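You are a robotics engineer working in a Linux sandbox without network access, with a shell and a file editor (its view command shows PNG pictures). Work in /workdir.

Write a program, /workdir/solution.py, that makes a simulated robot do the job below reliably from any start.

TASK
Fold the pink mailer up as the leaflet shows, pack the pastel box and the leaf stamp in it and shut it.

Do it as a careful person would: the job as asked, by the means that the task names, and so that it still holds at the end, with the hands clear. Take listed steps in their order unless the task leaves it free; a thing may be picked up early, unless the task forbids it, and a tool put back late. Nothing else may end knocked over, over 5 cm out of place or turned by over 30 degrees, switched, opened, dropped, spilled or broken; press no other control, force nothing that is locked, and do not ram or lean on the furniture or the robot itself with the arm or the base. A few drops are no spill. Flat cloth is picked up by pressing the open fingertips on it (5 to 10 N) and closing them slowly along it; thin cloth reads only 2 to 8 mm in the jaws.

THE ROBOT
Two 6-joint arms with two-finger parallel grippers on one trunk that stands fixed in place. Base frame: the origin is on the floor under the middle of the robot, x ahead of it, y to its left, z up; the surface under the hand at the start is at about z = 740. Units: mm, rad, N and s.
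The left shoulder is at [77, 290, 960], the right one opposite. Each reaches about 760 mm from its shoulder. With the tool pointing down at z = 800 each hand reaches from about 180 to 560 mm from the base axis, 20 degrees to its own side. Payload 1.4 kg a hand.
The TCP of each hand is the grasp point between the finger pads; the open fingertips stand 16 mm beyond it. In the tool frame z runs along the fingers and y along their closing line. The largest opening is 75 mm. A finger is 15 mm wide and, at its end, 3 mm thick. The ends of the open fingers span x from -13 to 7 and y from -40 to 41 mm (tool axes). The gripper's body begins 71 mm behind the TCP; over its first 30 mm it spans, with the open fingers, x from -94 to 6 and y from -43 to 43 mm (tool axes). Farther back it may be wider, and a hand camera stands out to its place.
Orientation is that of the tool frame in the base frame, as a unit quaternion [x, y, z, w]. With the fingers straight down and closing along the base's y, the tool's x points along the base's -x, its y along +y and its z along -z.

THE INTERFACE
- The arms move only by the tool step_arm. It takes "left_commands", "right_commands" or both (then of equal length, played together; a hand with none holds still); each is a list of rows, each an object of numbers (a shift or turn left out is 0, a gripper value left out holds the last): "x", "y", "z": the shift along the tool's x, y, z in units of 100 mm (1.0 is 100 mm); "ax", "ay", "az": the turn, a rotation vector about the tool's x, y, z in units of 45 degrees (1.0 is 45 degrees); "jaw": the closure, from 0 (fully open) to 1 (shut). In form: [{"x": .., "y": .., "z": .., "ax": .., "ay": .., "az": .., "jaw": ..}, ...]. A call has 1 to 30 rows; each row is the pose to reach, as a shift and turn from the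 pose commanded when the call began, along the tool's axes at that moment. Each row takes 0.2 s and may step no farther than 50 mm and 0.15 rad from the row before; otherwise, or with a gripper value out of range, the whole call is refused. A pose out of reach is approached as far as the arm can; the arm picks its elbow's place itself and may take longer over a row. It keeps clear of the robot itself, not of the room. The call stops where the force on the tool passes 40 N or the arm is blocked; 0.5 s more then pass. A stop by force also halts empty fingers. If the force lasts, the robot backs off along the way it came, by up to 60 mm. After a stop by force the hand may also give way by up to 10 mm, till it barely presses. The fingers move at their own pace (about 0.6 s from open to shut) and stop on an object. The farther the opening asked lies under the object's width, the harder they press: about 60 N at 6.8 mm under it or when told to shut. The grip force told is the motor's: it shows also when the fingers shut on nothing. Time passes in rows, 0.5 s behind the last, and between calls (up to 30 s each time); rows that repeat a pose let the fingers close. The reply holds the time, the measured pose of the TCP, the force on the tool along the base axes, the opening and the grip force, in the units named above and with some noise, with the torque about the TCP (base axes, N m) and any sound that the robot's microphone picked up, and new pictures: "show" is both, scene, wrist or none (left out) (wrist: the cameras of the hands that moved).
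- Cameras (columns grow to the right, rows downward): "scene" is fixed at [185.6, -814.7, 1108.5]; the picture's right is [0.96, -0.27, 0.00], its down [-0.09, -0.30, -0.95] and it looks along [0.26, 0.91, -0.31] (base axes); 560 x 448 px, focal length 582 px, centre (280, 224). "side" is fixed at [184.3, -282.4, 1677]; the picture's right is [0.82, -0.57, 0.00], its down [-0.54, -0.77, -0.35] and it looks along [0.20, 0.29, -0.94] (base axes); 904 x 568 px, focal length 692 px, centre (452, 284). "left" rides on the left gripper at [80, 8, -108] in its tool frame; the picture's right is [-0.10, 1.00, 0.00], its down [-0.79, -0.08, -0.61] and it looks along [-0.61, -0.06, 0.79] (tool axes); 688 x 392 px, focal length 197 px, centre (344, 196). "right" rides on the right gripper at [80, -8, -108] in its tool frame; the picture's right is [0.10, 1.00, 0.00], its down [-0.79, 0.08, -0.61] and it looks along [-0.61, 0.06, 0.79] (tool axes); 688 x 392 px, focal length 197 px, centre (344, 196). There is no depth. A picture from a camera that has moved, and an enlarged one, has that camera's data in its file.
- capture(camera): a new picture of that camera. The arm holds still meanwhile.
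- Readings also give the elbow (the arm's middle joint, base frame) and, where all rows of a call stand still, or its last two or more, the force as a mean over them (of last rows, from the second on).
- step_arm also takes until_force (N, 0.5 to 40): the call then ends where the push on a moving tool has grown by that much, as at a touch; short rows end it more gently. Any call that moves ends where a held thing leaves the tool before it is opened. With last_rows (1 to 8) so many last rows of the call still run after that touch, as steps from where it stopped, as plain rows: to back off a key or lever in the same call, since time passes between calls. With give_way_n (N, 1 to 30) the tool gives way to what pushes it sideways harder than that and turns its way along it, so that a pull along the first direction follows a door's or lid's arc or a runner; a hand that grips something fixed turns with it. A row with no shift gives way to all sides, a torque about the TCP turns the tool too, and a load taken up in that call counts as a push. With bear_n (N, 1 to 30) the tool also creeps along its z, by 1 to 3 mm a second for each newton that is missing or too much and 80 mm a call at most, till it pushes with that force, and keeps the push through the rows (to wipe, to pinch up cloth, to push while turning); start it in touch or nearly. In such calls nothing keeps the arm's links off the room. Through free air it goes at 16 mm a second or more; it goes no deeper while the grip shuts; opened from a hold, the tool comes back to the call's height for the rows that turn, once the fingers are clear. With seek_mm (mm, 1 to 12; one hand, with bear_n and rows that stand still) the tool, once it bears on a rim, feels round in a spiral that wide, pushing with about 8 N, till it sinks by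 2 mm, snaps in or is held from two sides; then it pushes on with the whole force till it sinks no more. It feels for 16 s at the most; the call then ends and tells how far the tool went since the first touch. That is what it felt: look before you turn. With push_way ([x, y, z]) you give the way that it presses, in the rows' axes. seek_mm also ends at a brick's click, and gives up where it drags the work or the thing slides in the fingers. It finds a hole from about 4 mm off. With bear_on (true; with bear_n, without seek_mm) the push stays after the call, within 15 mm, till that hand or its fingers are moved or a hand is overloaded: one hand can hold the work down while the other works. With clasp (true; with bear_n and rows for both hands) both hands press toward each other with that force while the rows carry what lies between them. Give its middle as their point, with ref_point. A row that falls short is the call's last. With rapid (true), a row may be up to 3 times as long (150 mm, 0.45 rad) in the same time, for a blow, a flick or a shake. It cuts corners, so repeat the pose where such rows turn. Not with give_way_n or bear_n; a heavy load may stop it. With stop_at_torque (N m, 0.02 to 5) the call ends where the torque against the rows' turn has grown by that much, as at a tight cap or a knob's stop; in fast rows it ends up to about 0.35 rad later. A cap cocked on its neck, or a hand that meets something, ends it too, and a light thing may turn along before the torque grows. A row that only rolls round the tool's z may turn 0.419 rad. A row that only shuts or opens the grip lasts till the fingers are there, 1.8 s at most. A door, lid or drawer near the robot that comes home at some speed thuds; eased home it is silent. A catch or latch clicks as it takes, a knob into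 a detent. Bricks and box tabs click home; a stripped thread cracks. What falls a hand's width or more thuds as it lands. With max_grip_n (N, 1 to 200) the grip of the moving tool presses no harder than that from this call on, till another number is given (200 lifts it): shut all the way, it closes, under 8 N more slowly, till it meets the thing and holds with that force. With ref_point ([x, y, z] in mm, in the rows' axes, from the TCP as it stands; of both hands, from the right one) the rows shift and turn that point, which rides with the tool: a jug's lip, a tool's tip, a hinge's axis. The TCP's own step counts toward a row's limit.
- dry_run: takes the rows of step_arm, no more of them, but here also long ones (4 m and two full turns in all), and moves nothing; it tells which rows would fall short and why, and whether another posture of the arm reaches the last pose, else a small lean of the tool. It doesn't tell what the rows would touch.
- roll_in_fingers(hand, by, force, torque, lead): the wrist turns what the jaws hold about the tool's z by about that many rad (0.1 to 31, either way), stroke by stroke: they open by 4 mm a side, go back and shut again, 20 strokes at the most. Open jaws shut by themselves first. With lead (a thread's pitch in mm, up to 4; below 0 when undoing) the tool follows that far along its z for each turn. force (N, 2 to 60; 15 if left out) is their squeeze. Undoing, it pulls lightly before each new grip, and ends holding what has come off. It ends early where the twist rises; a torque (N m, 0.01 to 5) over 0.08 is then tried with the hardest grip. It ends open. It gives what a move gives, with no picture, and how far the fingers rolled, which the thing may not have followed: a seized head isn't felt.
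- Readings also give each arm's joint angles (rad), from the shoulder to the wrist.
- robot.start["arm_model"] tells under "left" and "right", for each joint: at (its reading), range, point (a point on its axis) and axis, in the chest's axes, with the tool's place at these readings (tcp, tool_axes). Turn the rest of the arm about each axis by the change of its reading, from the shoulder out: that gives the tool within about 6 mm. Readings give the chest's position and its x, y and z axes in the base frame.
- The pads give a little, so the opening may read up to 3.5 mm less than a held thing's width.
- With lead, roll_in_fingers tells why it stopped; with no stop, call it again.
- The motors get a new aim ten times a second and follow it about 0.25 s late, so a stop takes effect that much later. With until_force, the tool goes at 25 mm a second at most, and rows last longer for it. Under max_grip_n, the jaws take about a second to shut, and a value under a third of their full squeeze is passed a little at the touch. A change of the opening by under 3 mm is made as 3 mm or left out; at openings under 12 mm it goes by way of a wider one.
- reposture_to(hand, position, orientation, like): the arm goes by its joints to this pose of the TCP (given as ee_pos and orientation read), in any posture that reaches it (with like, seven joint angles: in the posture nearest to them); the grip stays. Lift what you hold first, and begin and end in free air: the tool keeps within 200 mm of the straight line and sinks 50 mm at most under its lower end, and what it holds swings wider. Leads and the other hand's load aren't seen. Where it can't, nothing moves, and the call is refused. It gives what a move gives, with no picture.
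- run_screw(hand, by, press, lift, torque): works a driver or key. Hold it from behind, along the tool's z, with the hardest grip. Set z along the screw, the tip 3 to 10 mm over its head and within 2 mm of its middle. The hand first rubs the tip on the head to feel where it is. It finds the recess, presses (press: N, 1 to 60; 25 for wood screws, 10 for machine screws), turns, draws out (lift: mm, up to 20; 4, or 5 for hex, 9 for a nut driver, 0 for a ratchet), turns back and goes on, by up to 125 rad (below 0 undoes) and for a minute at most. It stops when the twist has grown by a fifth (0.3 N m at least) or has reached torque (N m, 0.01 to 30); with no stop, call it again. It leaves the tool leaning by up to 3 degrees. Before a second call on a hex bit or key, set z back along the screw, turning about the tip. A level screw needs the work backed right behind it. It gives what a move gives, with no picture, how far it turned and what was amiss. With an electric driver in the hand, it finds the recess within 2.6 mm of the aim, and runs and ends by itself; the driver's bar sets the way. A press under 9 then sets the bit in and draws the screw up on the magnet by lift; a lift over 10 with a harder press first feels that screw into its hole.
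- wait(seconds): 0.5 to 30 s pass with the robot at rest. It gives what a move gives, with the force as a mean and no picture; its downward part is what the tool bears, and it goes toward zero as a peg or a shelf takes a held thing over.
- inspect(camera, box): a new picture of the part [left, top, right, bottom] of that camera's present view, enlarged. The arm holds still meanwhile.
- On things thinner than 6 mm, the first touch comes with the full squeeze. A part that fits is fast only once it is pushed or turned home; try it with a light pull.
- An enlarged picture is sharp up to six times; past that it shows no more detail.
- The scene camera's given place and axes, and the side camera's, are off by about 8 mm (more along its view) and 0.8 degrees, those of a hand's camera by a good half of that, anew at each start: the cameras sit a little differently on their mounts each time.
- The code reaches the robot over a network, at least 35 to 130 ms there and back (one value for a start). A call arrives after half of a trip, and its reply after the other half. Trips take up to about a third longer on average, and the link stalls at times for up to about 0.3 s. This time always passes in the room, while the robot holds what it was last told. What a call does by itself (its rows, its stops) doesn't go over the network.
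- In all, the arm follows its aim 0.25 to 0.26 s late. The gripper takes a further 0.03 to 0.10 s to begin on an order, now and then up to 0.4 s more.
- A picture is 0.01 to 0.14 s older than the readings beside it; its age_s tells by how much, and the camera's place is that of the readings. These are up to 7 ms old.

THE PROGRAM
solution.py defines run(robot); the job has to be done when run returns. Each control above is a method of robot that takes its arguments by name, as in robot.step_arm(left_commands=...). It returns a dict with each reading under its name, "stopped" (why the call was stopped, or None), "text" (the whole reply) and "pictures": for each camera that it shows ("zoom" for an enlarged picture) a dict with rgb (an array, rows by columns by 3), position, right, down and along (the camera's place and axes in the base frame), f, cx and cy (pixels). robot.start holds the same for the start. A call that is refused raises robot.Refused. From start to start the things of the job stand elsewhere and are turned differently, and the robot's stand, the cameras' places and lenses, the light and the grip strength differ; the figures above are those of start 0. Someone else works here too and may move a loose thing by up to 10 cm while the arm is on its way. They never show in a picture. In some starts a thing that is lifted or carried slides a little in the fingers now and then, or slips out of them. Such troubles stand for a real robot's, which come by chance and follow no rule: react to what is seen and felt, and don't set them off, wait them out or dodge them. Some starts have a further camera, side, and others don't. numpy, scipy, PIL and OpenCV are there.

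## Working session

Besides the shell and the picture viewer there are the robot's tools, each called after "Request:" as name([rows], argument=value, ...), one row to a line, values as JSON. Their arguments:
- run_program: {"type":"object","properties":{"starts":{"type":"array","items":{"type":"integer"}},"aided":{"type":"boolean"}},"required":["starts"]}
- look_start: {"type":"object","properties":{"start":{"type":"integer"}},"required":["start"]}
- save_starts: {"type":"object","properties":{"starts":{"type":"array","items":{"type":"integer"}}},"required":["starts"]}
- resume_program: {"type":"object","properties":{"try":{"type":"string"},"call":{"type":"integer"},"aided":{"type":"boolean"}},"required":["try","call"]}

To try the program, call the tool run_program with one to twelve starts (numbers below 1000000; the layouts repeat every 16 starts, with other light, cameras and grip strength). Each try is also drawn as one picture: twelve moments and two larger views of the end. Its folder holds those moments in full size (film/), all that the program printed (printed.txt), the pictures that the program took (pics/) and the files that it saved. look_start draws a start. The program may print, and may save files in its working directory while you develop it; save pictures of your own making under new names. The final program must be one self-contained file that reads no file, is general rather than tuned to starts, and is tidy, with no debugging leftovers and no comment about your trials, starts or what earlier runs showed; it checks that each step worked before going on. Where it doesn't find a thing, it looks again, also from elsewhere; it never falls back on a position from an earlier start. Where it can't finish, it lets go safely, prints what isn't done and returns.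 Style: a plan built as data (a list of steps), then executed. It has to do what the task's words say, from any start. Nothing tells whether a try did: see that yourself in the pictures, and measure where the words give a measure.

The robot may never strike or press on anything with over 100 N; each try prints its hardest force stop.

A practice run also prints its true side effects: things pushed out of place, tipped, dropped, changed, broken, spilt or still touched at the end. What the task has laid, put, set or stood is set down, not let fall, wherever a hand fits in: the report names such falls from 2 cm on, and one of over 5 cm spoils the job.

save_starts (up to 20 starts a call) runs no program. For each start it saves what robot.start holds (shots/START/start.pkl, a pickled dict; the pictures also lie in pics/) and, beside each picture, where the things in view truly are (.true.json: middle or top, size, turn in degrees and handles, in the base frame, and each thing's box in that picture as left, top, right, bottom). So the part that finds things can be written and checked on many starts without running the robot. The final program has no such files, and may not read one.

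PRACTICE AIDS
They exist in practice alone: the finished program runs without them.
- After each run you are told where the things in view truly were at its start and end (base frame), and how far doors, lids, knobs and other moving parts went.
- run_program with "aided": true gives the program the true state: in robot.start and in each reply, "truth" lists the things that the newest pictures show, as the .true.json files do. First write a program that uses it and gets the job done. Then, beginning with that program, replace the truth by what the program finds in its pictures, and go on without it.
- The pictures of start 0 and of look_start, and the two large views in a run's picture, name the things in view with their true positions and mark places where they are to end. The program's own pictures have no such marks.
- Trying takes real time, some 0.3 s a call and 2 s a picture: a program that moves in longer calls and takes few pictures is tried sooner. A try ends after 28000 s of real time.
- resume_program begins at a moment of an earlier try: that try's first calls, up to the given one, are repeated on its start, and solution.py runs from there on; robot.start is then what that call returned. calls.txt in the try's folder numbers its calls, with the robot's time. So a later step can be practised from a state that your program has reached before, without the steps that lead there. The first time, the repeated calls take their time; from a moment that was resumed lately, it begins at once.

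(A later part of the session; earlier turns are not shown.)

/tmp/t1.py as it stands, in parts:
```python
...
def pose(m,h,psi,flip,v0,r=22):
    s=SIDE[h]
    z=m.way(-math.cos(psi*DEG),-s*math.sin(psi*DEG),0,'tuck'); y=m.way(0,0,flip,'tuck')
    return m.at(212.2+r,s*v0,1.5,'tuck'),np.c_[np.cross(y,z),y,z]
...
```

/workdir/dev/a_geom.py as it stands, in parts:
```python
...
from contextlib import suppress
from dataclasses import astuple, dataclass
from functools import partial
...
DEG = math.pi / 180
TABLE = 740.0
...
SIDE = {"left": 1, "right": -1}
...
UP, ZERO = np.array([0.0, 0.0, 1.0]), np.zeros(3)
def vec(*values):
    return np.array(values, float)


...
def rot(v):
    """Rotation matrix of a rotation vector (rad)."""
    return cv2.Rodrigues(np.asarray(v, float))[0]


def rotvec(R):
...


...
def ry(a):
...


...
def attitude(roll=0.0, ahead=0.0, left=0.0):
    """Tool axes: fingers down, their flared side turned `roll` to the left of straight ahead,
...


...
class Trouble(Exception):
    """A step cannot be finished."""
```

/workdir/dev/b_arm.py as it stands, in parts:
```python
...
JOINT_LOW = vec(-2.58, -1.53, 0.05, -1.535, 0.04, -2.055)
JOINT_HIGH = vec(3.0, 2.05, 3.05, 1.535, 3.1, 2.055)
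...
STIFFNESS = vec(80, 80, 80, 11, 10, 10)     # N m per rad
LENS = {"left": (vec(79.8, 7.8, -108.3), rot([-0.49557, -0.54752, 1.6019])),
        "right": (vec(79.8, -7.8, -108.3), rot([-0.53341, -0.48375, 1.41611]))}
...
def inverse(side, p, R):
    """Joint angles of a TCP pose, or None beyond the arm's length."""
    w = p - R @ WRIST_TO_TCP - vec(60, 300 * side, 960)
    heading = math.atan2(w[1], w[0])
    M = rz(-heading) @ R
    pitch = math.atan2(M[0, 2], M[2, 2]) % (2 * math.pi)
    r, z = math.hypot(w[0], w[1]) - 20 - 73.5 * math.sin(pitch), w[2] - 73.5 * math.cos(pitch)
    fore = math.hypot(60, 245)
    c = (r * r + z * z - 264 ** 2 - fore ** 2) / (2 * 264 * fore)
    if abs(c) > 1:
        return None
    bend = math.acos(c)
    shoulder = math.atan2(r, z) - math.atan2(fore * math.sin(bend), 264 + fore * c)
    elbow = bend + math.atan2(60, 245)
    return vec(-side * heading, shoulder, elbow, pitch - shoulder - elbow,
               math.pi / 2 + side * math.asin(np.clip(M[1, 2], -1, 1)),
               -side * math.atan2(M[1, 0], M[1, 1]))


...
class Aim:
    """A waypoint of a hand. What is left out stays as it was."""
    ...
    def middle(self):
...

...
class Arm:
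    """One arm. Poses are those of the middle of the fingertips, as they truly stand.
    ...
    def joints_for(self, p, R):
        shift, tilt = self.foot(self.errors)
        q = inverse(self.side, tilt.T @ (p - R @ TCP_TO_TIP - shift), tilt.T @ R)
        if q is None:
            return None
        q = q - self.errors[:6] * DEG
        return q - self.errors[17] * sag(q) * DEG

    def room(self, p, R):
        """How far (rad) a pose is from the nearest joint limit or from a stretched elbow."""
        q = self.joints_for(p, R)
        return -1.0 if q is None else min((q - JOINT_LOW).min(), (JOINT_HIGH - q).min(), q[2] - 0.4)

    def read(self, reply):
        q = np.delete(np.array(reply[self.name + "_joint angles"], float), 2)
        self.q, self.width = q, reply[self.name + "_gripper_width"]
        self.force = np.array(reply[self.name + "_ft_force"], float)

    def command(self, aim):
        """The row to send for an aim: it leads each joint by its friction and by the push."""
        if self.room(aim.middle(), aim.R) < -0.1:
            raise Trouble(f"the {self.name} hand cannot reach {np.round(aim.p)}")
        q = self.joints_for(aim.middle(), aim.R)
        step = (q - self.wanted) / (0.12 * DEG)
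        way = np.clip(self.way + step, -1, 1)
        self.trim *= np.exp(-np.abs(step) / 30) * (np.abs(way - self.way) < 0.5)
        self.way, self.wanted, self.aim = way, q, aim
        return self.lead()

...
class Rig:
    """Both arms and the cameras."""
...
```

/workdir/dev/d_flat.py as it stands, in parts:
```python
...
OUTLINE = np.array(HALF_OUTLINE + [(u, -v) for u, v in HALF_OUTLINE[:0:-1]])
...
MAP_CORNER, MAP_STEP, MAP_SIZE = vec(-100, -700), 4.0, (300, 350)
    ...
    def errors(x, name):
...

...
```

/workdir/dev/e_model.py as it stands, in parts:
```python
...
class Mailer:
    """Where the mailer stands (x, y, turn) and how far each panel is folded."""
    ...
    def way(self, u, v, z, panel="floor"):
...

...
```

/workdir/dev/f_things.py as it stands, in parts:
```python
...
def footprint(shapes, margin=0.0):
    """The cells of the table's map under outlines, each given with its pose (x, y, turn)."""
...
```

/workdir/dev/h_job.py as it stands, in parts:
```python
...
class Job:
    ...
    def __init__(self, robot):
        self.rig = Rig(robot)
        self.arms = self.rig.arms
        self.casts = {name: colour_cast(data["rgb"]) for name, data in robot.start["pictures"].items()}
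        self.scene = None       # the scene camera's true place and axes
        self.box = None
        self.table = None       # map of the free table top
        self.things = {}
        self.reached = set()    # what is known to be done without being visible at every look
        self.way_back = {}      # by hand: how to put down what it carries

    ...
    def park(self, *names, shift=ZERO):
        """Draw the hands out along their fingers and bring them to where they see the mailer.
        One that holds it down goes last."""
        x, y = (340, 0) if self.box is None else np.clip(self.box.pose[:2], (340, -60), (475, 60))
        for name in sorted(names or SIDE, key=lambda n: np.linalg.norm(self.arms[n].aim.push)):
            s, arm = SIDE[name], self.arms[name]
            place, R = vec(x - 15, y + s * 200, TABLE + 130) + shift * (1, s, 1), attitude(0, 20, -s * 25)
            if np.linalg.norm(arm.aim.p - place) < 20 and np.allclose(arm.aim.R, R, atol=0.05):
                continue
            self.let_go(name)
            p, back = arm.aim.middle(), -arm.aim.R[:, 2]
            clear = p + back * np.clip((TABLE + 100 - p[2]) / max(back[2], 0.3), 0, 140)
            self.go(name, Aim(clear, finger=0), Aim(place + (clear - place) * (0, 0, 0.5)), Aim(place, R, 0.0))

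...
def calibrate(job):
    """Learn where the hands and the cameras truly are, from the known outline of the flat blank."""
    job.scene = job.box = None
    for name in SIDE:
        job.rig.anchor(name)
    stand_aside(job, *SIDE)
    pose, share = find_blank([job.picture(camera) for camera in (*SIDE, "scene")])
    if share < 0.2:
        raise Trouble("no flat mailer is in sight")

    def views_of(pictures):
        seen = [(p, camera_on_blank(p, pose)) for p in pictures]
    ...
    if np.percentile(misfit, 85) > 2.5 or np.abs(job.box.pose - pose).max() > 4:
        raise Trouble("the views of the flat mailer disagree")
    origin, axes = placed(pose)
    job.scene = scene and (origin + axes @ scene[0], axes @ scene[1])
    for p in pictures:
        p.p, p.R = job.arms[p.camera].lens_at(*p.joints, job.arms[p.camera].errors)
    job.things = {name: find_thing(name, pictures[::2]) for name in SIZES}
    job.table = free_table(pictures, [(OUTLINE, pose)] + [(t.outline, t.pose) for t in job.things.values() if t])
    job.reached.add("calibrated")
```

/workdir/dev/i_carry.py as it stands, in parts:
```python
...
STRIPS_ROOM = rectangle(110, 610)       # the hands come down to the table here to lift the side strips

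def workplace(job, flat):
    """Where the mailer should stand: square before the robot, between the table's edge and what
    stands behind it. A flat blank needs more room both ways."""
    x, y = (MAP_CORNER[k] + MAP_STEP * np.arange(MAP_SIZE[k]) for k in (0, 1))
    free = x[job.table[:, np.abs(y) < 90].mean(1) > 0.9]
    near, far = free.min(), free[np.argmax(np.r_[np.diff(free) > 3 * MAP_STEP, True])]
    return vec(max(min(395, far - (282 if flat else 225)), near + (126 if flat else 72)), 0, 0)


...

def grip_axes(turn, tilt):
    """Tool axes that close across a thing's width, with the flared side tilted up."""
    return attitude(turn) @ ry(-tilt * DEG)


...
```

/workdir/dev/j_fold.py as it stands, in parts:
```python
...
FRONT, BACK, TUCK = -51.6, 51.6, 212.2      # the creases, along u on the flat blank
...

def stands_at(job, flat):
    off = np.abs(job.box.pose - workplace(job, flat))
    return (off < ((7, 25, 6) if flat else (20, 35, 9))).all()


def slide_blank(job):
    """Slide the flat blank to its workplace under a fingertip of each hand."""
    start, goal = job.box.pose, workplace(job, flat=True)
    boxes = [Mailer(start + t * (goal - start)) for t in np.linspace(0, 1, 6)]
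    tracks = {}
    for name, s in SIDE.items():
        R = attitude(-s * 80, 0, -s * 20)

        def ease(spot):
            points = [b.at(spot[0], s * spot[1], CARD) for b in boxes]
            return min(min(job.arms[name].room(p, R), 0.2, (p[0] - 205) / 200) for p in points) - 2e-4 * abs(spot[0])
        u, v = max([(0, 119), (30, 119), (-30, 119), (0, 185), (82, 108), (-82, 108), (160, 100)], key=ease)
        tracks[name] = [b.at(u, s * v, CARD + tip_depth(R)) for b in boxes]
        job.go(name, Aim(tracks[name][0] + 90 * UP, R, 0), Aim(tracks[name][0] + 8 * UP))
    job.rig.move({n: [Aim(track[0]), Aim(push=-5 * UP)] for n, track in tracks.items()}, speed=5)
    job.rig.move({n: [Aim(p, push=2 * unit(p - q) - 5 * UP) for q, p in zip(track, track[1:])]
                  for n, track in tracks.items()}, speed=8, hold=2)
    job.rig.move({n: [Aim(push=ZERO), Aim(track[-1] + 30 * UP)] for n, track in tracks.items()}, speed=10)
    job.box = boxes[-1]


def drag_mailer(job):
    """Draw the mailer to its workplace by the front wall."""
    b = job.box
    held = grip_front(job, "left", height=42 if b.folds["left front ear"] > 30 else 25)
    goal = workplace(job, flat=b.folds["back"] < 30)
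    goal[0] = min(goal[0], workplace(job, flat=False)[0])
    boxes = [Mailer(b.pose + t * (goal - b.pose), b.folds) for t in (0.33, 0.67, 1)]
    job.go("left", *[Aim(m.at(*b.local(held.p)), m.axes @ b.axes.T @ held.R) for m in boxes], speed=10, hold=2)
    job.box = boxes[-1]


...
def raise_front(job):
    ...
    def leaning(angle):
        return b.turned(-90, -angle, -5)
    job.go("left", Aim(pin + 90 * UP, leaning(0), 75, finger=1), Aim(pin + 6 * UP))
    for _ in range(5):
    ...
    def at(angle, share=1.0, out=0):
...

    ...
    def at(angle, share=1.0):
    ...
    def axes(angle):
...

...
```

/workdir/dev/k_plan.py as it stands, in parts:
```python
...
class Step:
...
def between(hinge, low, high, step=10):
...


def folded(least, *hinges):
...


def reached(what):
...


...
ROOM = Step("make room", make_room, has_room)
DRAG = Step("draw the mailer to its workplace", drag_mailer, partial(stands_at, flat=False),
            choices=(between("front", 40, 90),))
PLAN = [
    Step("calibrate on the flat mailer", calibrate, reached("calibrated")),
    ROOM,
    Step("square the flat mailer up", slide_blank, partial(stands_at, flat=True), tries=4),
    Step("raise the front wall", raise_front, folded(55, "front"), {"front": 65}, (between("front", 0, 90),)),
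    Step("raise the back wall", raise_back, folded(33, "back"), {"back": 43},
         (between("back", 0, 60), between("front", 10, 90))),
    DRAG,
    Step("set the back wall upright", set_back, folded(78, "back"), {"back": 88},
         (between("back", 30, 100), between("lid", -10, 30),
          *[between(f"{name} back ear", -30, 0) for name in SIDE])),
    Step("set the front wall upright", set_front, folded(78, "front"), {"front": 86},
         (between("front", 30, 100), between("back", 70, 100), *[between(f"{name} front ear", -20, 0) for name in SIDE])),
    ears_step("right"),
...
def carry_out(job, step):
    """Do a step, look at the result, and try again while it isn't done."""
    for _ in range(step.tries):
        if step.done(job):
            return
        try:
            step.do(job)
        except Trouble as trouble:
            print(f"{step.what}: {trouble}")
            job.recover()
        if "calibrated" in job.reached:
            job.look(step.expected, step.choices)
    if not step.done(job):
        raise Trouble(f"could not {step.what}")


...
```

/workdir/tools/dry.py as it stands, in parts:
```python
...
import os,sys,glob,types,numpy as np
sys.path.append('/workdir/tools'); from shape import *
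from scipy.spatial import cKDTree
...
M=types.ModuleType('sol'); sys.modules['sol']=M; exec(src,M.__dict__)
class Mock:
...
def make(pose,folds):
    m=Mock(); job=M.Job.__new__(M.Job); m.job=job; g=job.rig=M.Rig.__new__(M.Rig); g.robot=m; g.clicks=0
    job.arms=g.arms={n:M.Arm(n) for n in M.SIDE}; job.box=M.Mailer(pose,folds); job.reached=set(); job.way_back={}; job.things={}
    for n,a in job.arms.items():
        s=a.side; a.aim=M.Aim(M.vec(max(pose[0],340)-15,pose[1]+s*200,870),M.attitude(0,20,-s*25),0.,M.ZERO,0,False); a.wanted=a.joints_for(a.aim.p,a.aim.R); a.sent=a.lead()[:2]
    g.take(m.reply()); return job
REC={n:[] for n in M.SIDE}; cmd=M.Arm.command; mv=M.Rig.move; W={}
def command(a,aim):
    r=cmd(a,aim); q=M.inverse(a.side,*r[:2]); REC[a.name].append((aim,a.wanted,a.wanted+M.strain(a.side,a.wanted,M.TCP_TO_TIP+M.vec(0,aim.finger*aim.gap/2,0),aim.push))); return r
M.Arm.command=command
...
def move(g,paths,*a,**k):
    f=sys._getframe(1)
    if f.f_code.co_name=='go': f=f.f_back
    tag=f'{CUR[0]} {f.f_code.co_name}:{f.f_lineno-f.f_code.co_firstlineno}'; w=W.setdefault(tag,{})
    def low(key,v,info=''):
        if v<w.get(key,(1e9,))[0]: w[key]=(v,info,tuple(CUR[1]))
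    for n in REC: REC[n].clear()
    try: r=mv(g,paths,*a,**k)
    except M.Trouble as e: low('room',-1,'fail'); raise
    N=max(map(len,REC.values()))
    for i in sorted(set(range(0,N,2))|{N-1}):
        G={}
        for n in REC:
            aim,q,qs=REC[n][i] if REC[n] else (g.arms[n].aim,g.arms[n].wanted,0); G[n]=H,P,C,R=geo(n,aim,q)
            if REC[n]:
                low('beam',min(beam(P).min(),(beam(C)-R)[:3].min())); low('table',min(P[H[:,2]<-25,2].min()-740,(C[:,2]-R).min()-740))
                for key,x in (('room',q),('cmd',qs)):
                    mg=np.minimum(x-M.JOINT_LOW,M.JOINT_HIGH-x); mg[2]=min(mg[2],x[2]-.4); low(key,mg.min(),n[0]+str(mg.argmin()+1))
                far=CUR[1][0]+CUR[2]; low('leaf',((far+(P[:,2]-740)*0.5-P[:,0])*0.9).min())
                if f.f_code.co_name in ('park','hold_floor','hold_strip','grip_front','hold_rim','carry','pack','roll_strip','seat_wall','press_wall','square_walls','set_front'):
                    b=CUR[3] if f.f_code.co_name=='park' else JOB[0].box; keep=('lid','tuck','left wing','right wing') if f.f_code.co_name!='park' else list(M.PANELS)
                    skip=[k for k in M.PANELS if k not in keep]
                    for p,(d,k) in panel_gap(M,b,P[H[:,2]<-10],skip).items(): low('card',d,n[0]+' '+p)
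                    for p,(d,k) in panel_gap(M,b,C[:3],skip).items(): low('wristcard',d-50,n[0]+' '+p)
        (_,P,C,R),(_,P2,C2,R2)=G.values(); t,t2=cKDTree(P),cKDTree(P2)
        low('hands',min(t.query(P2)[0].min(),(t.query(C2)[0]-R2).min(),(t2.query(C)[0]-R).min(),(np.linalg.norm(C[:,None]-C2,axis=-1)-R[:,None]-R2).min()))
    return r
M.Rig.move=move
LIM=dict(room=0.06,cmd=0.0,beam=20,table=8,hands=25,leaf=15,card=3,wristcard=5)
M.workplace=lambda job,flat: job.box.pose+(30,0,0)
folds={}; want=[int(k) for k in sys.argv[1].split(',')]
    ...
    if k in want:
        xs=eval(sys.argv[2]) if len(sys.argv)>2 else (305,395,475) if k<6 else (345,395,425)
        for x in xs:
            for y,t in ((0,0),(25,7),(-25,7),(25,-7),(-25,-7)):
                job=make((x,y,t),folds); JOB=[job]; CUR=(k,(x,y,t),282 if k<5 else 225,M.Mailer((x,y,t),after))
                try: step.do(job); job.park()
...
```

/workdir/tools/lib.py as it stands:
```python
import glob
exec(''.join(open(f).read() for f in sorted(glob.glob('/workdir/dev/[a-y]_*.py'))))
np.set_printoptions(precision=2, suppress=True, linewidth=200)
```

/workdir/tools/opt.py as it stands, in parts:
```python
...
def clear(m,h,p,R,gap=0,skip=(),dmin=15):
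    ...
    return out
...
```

View /workdir/v/a.png

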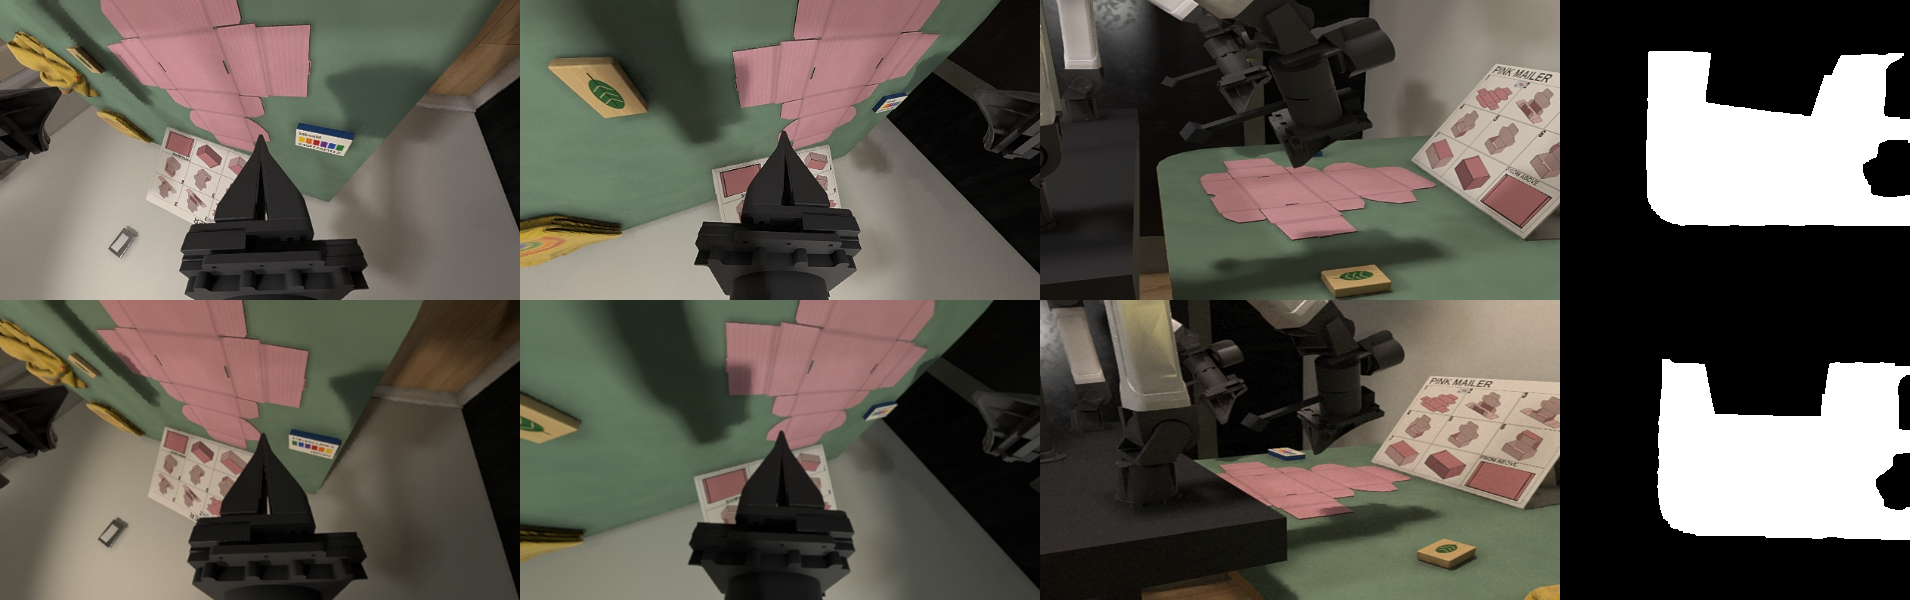

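```bash
cd /workdir && cat > tools/ed.py <<'EOF'
import glob
def rep(old,new,count=1):
    hits=[f for f in sorted(glob.glob('/workdir/dev/*.py'))+['/workdir/tools/dry.py'] if old in open(f).read()]
    assert len(hits)==1,(hits,old[:60])
    s=open(hits[0]).read(); assert count==0 or s.count(old)==count,(s.count(old),old[:60])
    open(hits[0],'w').write(s.replace(old,new))
def cut(start,end,new):
    hits=[f for f in sorted(glob.glob('/workdir/dev/*.py')) if start in open(f).read()]
    assert len(hits)==1,(hits,start)
    s=open(hits[0]).read(); i=s.index(start); j=s.index(end,i+1) if end else len(s)
    open(hits[0],'w').write(s[:i]+new+s[j:])
EOF
cat > /tmp/e.py <<'EOF'
import sys; sys.path.append('/workdir/tools'); from ed import *
rep('from dataclasses import astuple, dataclass','from dataclasses import astuple, dataclass, replace')
rep('''    """Joint angles of a TCP pose, or None beyond the arm's length."""''','''    """Joint angles of a TCP pose. Beyond the arm's length, the elbow comes out overstretched."""''')
rep('''    if abs(c) > 1:
        return None
    bend = math.acos(c)
''','''    bend = math.acos(np.clip(c, -1, 0.99)) - 7 * max(c - 0.99, 0)
''')
rep('''        if q is None:
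            return None
        q = q - self.errors[:6] * DEG
''','''        q = q - self.errors[:6] * DEG
''')
cut('    def room(self, p, R):','    def read(self','''    def margins(self, p, R):
        """How far (rad, or mm / 200) a pose is from each joint limit and from the robot's deck."""
        q, parts = self.joints_for(p, R), p + BULGES[:, :3] @ R.T
        outside = np.maximum(parts[:, 0] - DECK_FRONT, 0), np.maximum(parts[:, 2] - DECK_TOP, 0)
        return np.r_[q - JOINT_LOW, JOINT_HIGH - q, q[2] - 0.45, (np.hypot(*outside) - BULGES[:, 3]) / 200]

    def room(self, p, R):
        return self.margins(p, R).min()

    def eased(self, aim):
        """The aim, with the tool turned as little as it takes to leave the arm room."""
        def lack(turn):
            turned = replace(aim, R=rot(turn) @ aim.R)
            return 0.03 - self.margins(turned.middle(), turned.R)
        turn = ZERO
        for _ in range(14):
            now = lack(turn)
            if now.max() < 0.003:
                return replace(aim, R=rot(turn) @ aim.R)
            slopes = np.array([now - lack(turn + 0.01 * e) for e in np.eye(3)]).T[now > 0] / 0.01
            step = np.linalg.solve(slopes.T @ slopes + 0.02 * np.eye(3), slopes.T @ now[now > 0])
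            turn = turn + step * min(1, 0.06 / (np.linalg.norm(step) + 1e-9))
        raise Trouble(f"the {self.name} hand cannot reach {np.round(aim.p)}")

''')
rep('''        if self.room(aim.middle(), aim.R) < -0.1:
            raise Trouble(f"the {self.name} hand cannot reach {np.round(aim.p)}")
        q = self.joints_for(aim.middle(), aim.R)
''','''        eased = self.eased(aim)
        q = self.joints_for(eased.middle(), eased.R)
''')
rep('''LENS = {"left"''','''DECK_FRONT, DECK_TOP = 150, 895             # the deck that the arms stand on
BULGES = np.array([(86, 0, -137, 30), (-45, 0, -183, 58), (6, 43, -95, 14), (6, -43, -95, 14)])   # from the tips; radius
LENS = {"left"''')
rep('''place, R = vec(x - 15, y + s * 200, TABLE + 130) + shift * (1, s, 1), attitude(0, 20, -s * 25)''','''place, R = vec(x - 25, y + s * 200, TABLE + 130) + shift * (1, s, 1), attitude(0, 8, -s * 25)''')
rep('''x, y = (340, 0) if self.box is None else np.clip(self.box.pose[:2], (340, -60), (475, 60))''','''x, y = np.clip(self.box.pose[:2], (340, -60), (460, 60)) if self.box else (380, 0)''')
cut('def workplace(job, flat):','def grip_axes','''def workplaces(job):
    """Where the mailer should stand now and later: square before the robot, on the table, and clear
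    of what stands behind it. The less of it lies flat, the less room it needs."""
    x, y = (MAP_CORNER[k] + MAP_STEP * np.arange(MAP_SIZE[k]) for k in (0, 1))
    free = x[job.table[:, np.abs(y) < 90].mean(1) > 0.9]
    near, far = free.min(), free[np.argmax(np.r_[np.diff(free) > 3 * MAP_STEP, True])]
    stages = [(365, 126, 282), (360, 60, 282), (388, 60, 215)]
    stage = 2 if job.box.folds["back"] > 70 else 1 if job.box.folds["front"] > 45 else 0
    return [vec(max(min(best, far - behind), near + before), 0, 0) for best, before, behind in stages[stage:]]


def room_needed(job):
    """The cells that the mailer and the hands that fold it will pass over."""
    stops = [job.box.pose] + workplaces(job) * (job.box.folds["back"] < 70)
    poses = stops[:1] + [a + t * (b - a) for a, b in zip(stops, stops[1:]) for t in np.linspace(0, 1, 8)]
    return footprint([(OUTLINE, pose) for pose in poses] + [(STRIPS_ROOM, stops[-1])], 10)


''')
cut('def stands_at(job, flat):','def slide_blank','''def stands_right(job, within=(14, 25, 7)):
    return (np.abs(job.box.pose - workplaces(job)[0]) < within).all()


''')
rep('start, goal = job.box.pose, workplace(job, flat=True)','start, goal = job.box.pose, workplaces(job)[0]')
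rep('''    goal = workplace(job, flat=b.folds["back"] < 30)
    goal[0] = min(goal[0], workplace(job, flat=False)[0])
    boxes = [Mailer(b.pose + t * (goal - b.pose), b.folds) for t in (0.33, 0.67, 1)]''','''    boxes = [Mailer(b.pose + t * (workplaces(job)[0] - b.pose), b.folds) for t in (0.33, 0.67, 1)]''')
rep('''        return b.turned(-90, -angle, -5)
''','''        return b.axes @ ry(angle * DEG) @ attitude(-90, 0, -0.6 * max(angle, 0))
''')
rep('''    job.reached.add("calibrated")''','''    job.calibrations += 1''')
rep('''        self.scene = None       # the scene''','''        self.calibrations = 0
        self.scene = None       # the scene''')
rep('''    job.scene = job.box = None
    for name in SIDE:''','''    job.scene = job.box = job.table = None
    for name in SIDE:''')
rep('''        if "calibrated" in job.reached:''','''        if job.table is not None:''')
rep('''drag_mailer, partial(stands_at, flat=False),
            choices=(between("front", 40, 90),))''','''drag_mailer, stands_right, choices=(between("front", 40, 90),))''')
rep('''calibrate, reached("calibrated")),''','''calibrate, lambda job: job.calibrations > 0),''')
rep('''slide_blank, partial(stands_at, flat=True), tries=4),
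''','''slide_blank, partial(stands_right, within=(7, 20, 6)), tries=5),
    Step("calibrate at the workplace", calibrate, lambda job: job.calibrations > 1),
''')
rep('''    Step("raise the back wall",''','''    DRAG,
    Step("raise the back wall",''')
rep('''    DRAG,
    Step("set the back wall upright"''','''    Step("set the back wall upright"''')
rep('''    Step("set the front wall upright"''','''    DRAG,
    Step("set the front wall upright"''')
# dry tool
rep('''REC[a.name].append((aim,a.wanted''','''e=a.eased(aim); EASE.append((np.linalg.norm(M.rotvec(e.R@aim.R.T))/M.DEG,a.name[0]+str(a.margins(aim.middle(),aim.R).argmin()))); REC[a.name].append((e,a.wanted''')
rep('''mv=M.Rig.move; W={}''','''mv=M.Rig.move; W={}; EASE=[]''')
rep('''    N=max(map(len,REC.values()))
''','''    N=max(map(len,REC.values())); low('ease',-max(EASE)[0],max(EASE)[1]); EASE.clear()
''')
rep('LIM=dict(room=0.06,cmd=0.0,beam=20,table=8,hands=25,leaf=15,card=3,wristcard=5)','LIM=dict(room=0.0,cmd=-0.03,beam=12,table=8,hands=15,leaf=12,card=1,wristcard=5,ease=-5)')
rep('M.workplace=lambda job,flat: job.box.pose+(30,0,0)','M.workplaces=lambda job: [job.box.pose+(10,0,0)]')
rep('(305,395,475) if k<6 else (345,395,425)','(318,445) if k<6 else (315,380) if k<9 else (372,404)')
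rep('for y,t in ((0,0),(25,7),(-25,7),(25,-7),(-25,-7)):','for y,t in ((25,7),(-25,7),(25,-7),(-25,-7)):')
rep('282 if k<5 else 225','275 if k<9 else 200')
rep('M.vec(max(pose[0],340)-15,pose[1]+s*200,870),M.attitude(0,20,-s*25)','M.vec(max(pose[0],340)-25,pose[1]+s*200,870),M.attitude(0,8,-s*25)')
EOF
python3 /tmp/e.py; python3 -c "
import sys; sys.path.append('tools')
from lib import *
print([(k,s.what[:22]) for k,s in enumerate(PLAN)])"; (python3 tools/dry.py 4,5,6,7,8,9,10,11,12 > /tmp/d1.txt &  python3 tools/dry.py 14,18,19,20,21 > /tmp/d2.txt; wait); cat /tmp/d1.txt /tmp/d2.txt
```

```text
[(0, 'calibrate on the flat '), (1, 'make room'), (2, 'square the flat mailer'), (3, 'calibrate at the workp'), (4, 'raise the front wall'), (5, 'draw the mailer to its'), (6, 'raise the back wall'), (7, 'set the back wall upri'), (8, 'draw the mailer to its'), (9, 'set the front wall upr'), (10, 'fold the right ears in'), (11, 'fold the left ears in'), (12, 'square the front and b'), (13, 'make room'), (14, 'roll the left side wal'), (15, 'roll the right side wa'), (16, 'pack the pastel box'), (17, 'pack the leaf stamp'), (18, 'fold the left wing'), (19, 'fold the right wing'), (20, 'fold the tuck flap'), (21, 'shut the lid')]
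4 raise_front:15 ease=-8 l9(445,25,-7); room=-1.00 fail(445,-25,-7)
4 raise_front:17 ease=-5 l9(445,25,-7)
5 grip_front:7 ease=-40 l12(318,25,7)
6 raise_back:16 ease=-7 l14(315,25,7)
6 park:12 ease=-15 l16(315,25,7)
6 let_go:4 ease=-7 l14(315,25,7)
7 hold_strip:3 ease=-28 r12(380,25,-7)
7 set_back:15 room=-1.00 fail(380,25,7)
10 fold_ears:15 ease=-34 r9(372,-25,7); room=-1.00 fail(404,25,7); leaf=9 (372,25,7)
11 fold_ears:15 ease=-8 l9(372,25,-7); room=-1.00 fail(404,25,-7); leaf=9 (372,25,-7)
12 hold_strip:3 ease=-10 l12(372,25,7)
12 square_walls:10 ease=-6 l12(404,25,-7); room=-1.00 fail(404,-25,-7)
12 square_walls:11 card=-1 l left wing(372,-25,7)
14 roll_strip:21 card=-1 r lid(372,-25,-7)
14 seat_wall:5 card=-1 r lid(372,-25,7)
14 seat_wall:8 card=-1 r lid(372,25,7); hands=4 (372,-25,7)
14 seat_wall:9 hands=3 (372,-25,7)
14 seat_wall:10 card=-1 r lid(372,25,7); hands=7 (372,25,7)
14 seat_wall:11 card=-1 r lid(372,-25,7)
21 hold_rim:4 ease=-34 r12(404,-25,-7)
21 shut_lid:19 ease=-33 r12(372,25,-7); room=-1.00 fail(404,25,7)
```

```bash
cd /workdir && cat > /tmp/t.py <<'EOF'
import sys; sys.path.append('/workdir/tools')
from lib import *
def show(n,p,R):
    a=Arm(n); m=a.margins(p,R); print(np.round(p),[(int(i),round(m[i],2)) for i in np.flatnonzero(m<0.1)],end=' ')
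    try: e=a.eased(Aim(p,R,0,ZERO,0)); print('ease',np.round(rotvec(e.R@R.T)/DEG))
    except Trouble: print('FAIL')
for pose in ((380,0,0),(390,15,5),(404,25,7)):
    b=Mailer(pose); print(pose)
    m=b.folded({'back':88,'right back ear':-42}); p=m.at(BACK+13,-123,-5,'right back ear')
    for R in (b.turned(0,-15,42),b.turned(-30,-15,42),b.turned(-50,-15,42)):
        show('right',p,R); show('right',p+b.way(0,-60,70),R)
    m=b.folded({'back':43})
    for out in (0,150): show('right',m.at(BACK+155,-45-out,-22,'back')-(20,0,0),b.turned(0,8,66))
for x in (400,425,445):
    b=Mailer((x,-20,-6))
    for k in (0.6,0.9):
        for v in (40,0,-40): show('left',b.at(-44,v,20),b.axes@ry(42*DEG)@attitude(-90,0,-k*42))
EOF
python3 /tmp/t.py
```

```text
(380, 0, 0)
[ 462. -109.  753.] [] ease [0. 0. 0.]
[ 462. -169.  823.] [] ease [0. 0. 0.]
[ 462. -109.  753.] [] ease [0. 0. 0.]
[ 462. -169.  823.] [] ease [0. 0. 0.]
[ 462. -109.  753.] [] ease [0. 0. 0.]
[ 462. -169.  823.] [] ease [0. 0. 0.]
[541. -45. 830.] [] ease [0. 0. 0.]
[ 541. -195.  830.] [] ease [0. 0. 0.]
(390, 15, 5)
[481. -86. 753.] [(2, np.float64(-0.1)), (9, np.float64(-0.15)), (12, np.float64(-0.5))] ease [ 2.  0. -3.]
[ 487. -146.  823.] [(2, np.float64(-0.45)), (9, np.float64(-0.59)), (12, np.float64(-0.85))] ease [-23. -12.   7.]
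[481. -86. 753.] [(9, np.float64(0.04)), (12, np.float64(-0.14))] ease [-0. -1. -1.]
[ 487. -146.  823.] [(2, np.float64(-0.08)), (9, np.float64(-0.37)), (12, np.float64(-0.48))] ease [-16. -18.  18.]
[481. -86. 753.] [] ease [0. 0. 0.]
[ 487. -146.  823.] [(9, np.float64(-0.12)), (12, np.float64(0.0))] ease [-3. -6.  3.]
[554. -14. 830.] [] ease [0. 0. 0.]
[ 567. -163.  830.] [(2, np.float64(-0.47)), (9, np.float64(-0.27)), (12, np.float64(-0.87))] FAIL
(404, 25, 7)
[499. -73. 753.] [(2, np.float64(-1.52)), (7, np.float64(0.05)), (9, np.float64(-1.3)), (12, np.float64(-1.92))] ease [-10.   9. -22.]
[ 506. -133.  823.] [(2, np.float64(-1.88)), (9, np.float64(-1.94)), (12, np.float64(-2.28))] FAIL
[499. -73. 753.] [(2, np.float64(-1.14)), (7, np.float64(0.02)), (9, np.float64(-0.93)), (12, np.float64(-1.54))] FAIL
[ 506. -133.  823.] [(2, np.float64(-1.51)), (9, np.float64(-1.51)), (12, np.float64(-1.91))] FAIL
[499. -73. 753.] [(2, np.float64(-0.6)), (7, np.float64(0.1)), (9, np.float64(-0.48)), (12, np.float64(-1.0))] FAIL
[ 506. -133.  823.] [(2, np.float64(-0.98)), (9, np.float64(-1.01)), (12, np.float64(-1.38))] ease [ -2. -11.   3.]
[569.   2. 830.] [(12, np.float64(-0.0))] ease [ 0. -0. -0.]
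[ 587. -146.  830.] [(2, np.float64(-1.9)), (9, np.float64(-1.62)), (12, np.float64(-2.3))] FAIL
[360.  24. 760.] [(9, np.float64(-0.15)), (12, np.float64(0.09))] ease [-1. -3.  2.]
[356. -15. 760.] [(2, np.float64(-0.2)), (9, np.float64(-0.47)), (12, np.float64(-0.6))] FAIL
[352. -55. 760.] [(2, np.float64(-1.12)), (7, np.float64(0.08)), (9, np.float64(-1.11)), (12, np.float64(-1.52))] FAIL
[360.  24. 760.] [] ease [0. 0. 0.]
[356. -15. 760.] [] ease [0. 0. 0.]
[352. -55. 760.] [] ease [0. 0. 0.]
[385.  24. 760.] [(2, np.float64(-0.67)), (9, np.float64(-0.85)), (12, np.float64(-1.07))] FAIL
[381. -15. 760.] [(2, np.float64(-1.44)), (7, np.float64(0.07)), (9, np.float64(-1.5)), (12, np.float64(-1.84))] FAIL
[377. -55. 760.] [(2, np.float64(-2.37)), (9, np.float64(-2.56)), (12, np.float64(-2.77))] FAIL
[385.  24. 760.] [(9, np.float64(-0.06))] ease [-0. -1.  1.]
[381. -15. 760.] [(9, np.float64(-0.15)), (12, np.float64(-0.16))] ease [ 9. -0.  5.]
[377. -55. 760.] [(2, np.float64(-0.39)), (9, np.float64(-0.43)), (12, np.float64(-0.79))] ease [-14.  -7.  -6.]
[405.  24. 760.] [(2, np.float64(-1.72)), (7, np.float64(0.09)), (9, np.float64(-1.86)), (12, np.float64(-2.12))] FAIL
[401. -15. 760.] [(2, np.float64(-2.49)), (9, np.float64(-2.79)), (12, np.float64(-2.89))] FAIL
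[397. -55. 760.] [(2, np.float64(-3.41)), (9, np.float64(-4.01)), (12, np.float64(-3.81))] FAIL
[405.  24. 760.] [(2, np.float64(-0.31)), (9, np.float64(-0.55)), (12, np.float64(-0.71))] ease [ 33. -18.   0.]
[401. -15. 760.] [(2, np.float64(-0.8)), (9, np.float64(-0.83)), (12, np.float64(-1.2))] FAIL
[397. -55. 760.] [(2, np.float64(-1.43)), (7, np.float64(0.06)), (9, np.float64(-1.34)), (12, np.float64(-1.83))] FAIL
```

```bash
cd /workdir; ls; ls dev tools; wc -l dev/*.py
```

```text
build.py
dev
ex
lg
old
pics
runs
shots
solution.py
start0
tools
v
dev:
a_geom.py
b_arm.py
c_pic.py
d_flat.py
e_model.py
f_things.py
h_job.py
i_carry.py
j_fold.py
k_plan.py
z_dev.py

tools:
carve.py
dry.py
ed.py
geo.py
layouts.py
lib.py
mont.py
opt.py
rect.py
shape.py
show.py
starts.py
summ.py
   68 dev/a_geom.py
  307 dev/b_arm.py
  161 dev/c_pic.py
  131 dev/d_flat.py
  141 dev/e_model.py
   87 dev/f_things.py
  161 dev/h_job.py
  150 dev/i_carry.py
  360 dev/j_fold.py
  108 dev/k_plan.py
  101 dev/z_dev.py
 1775 total
```

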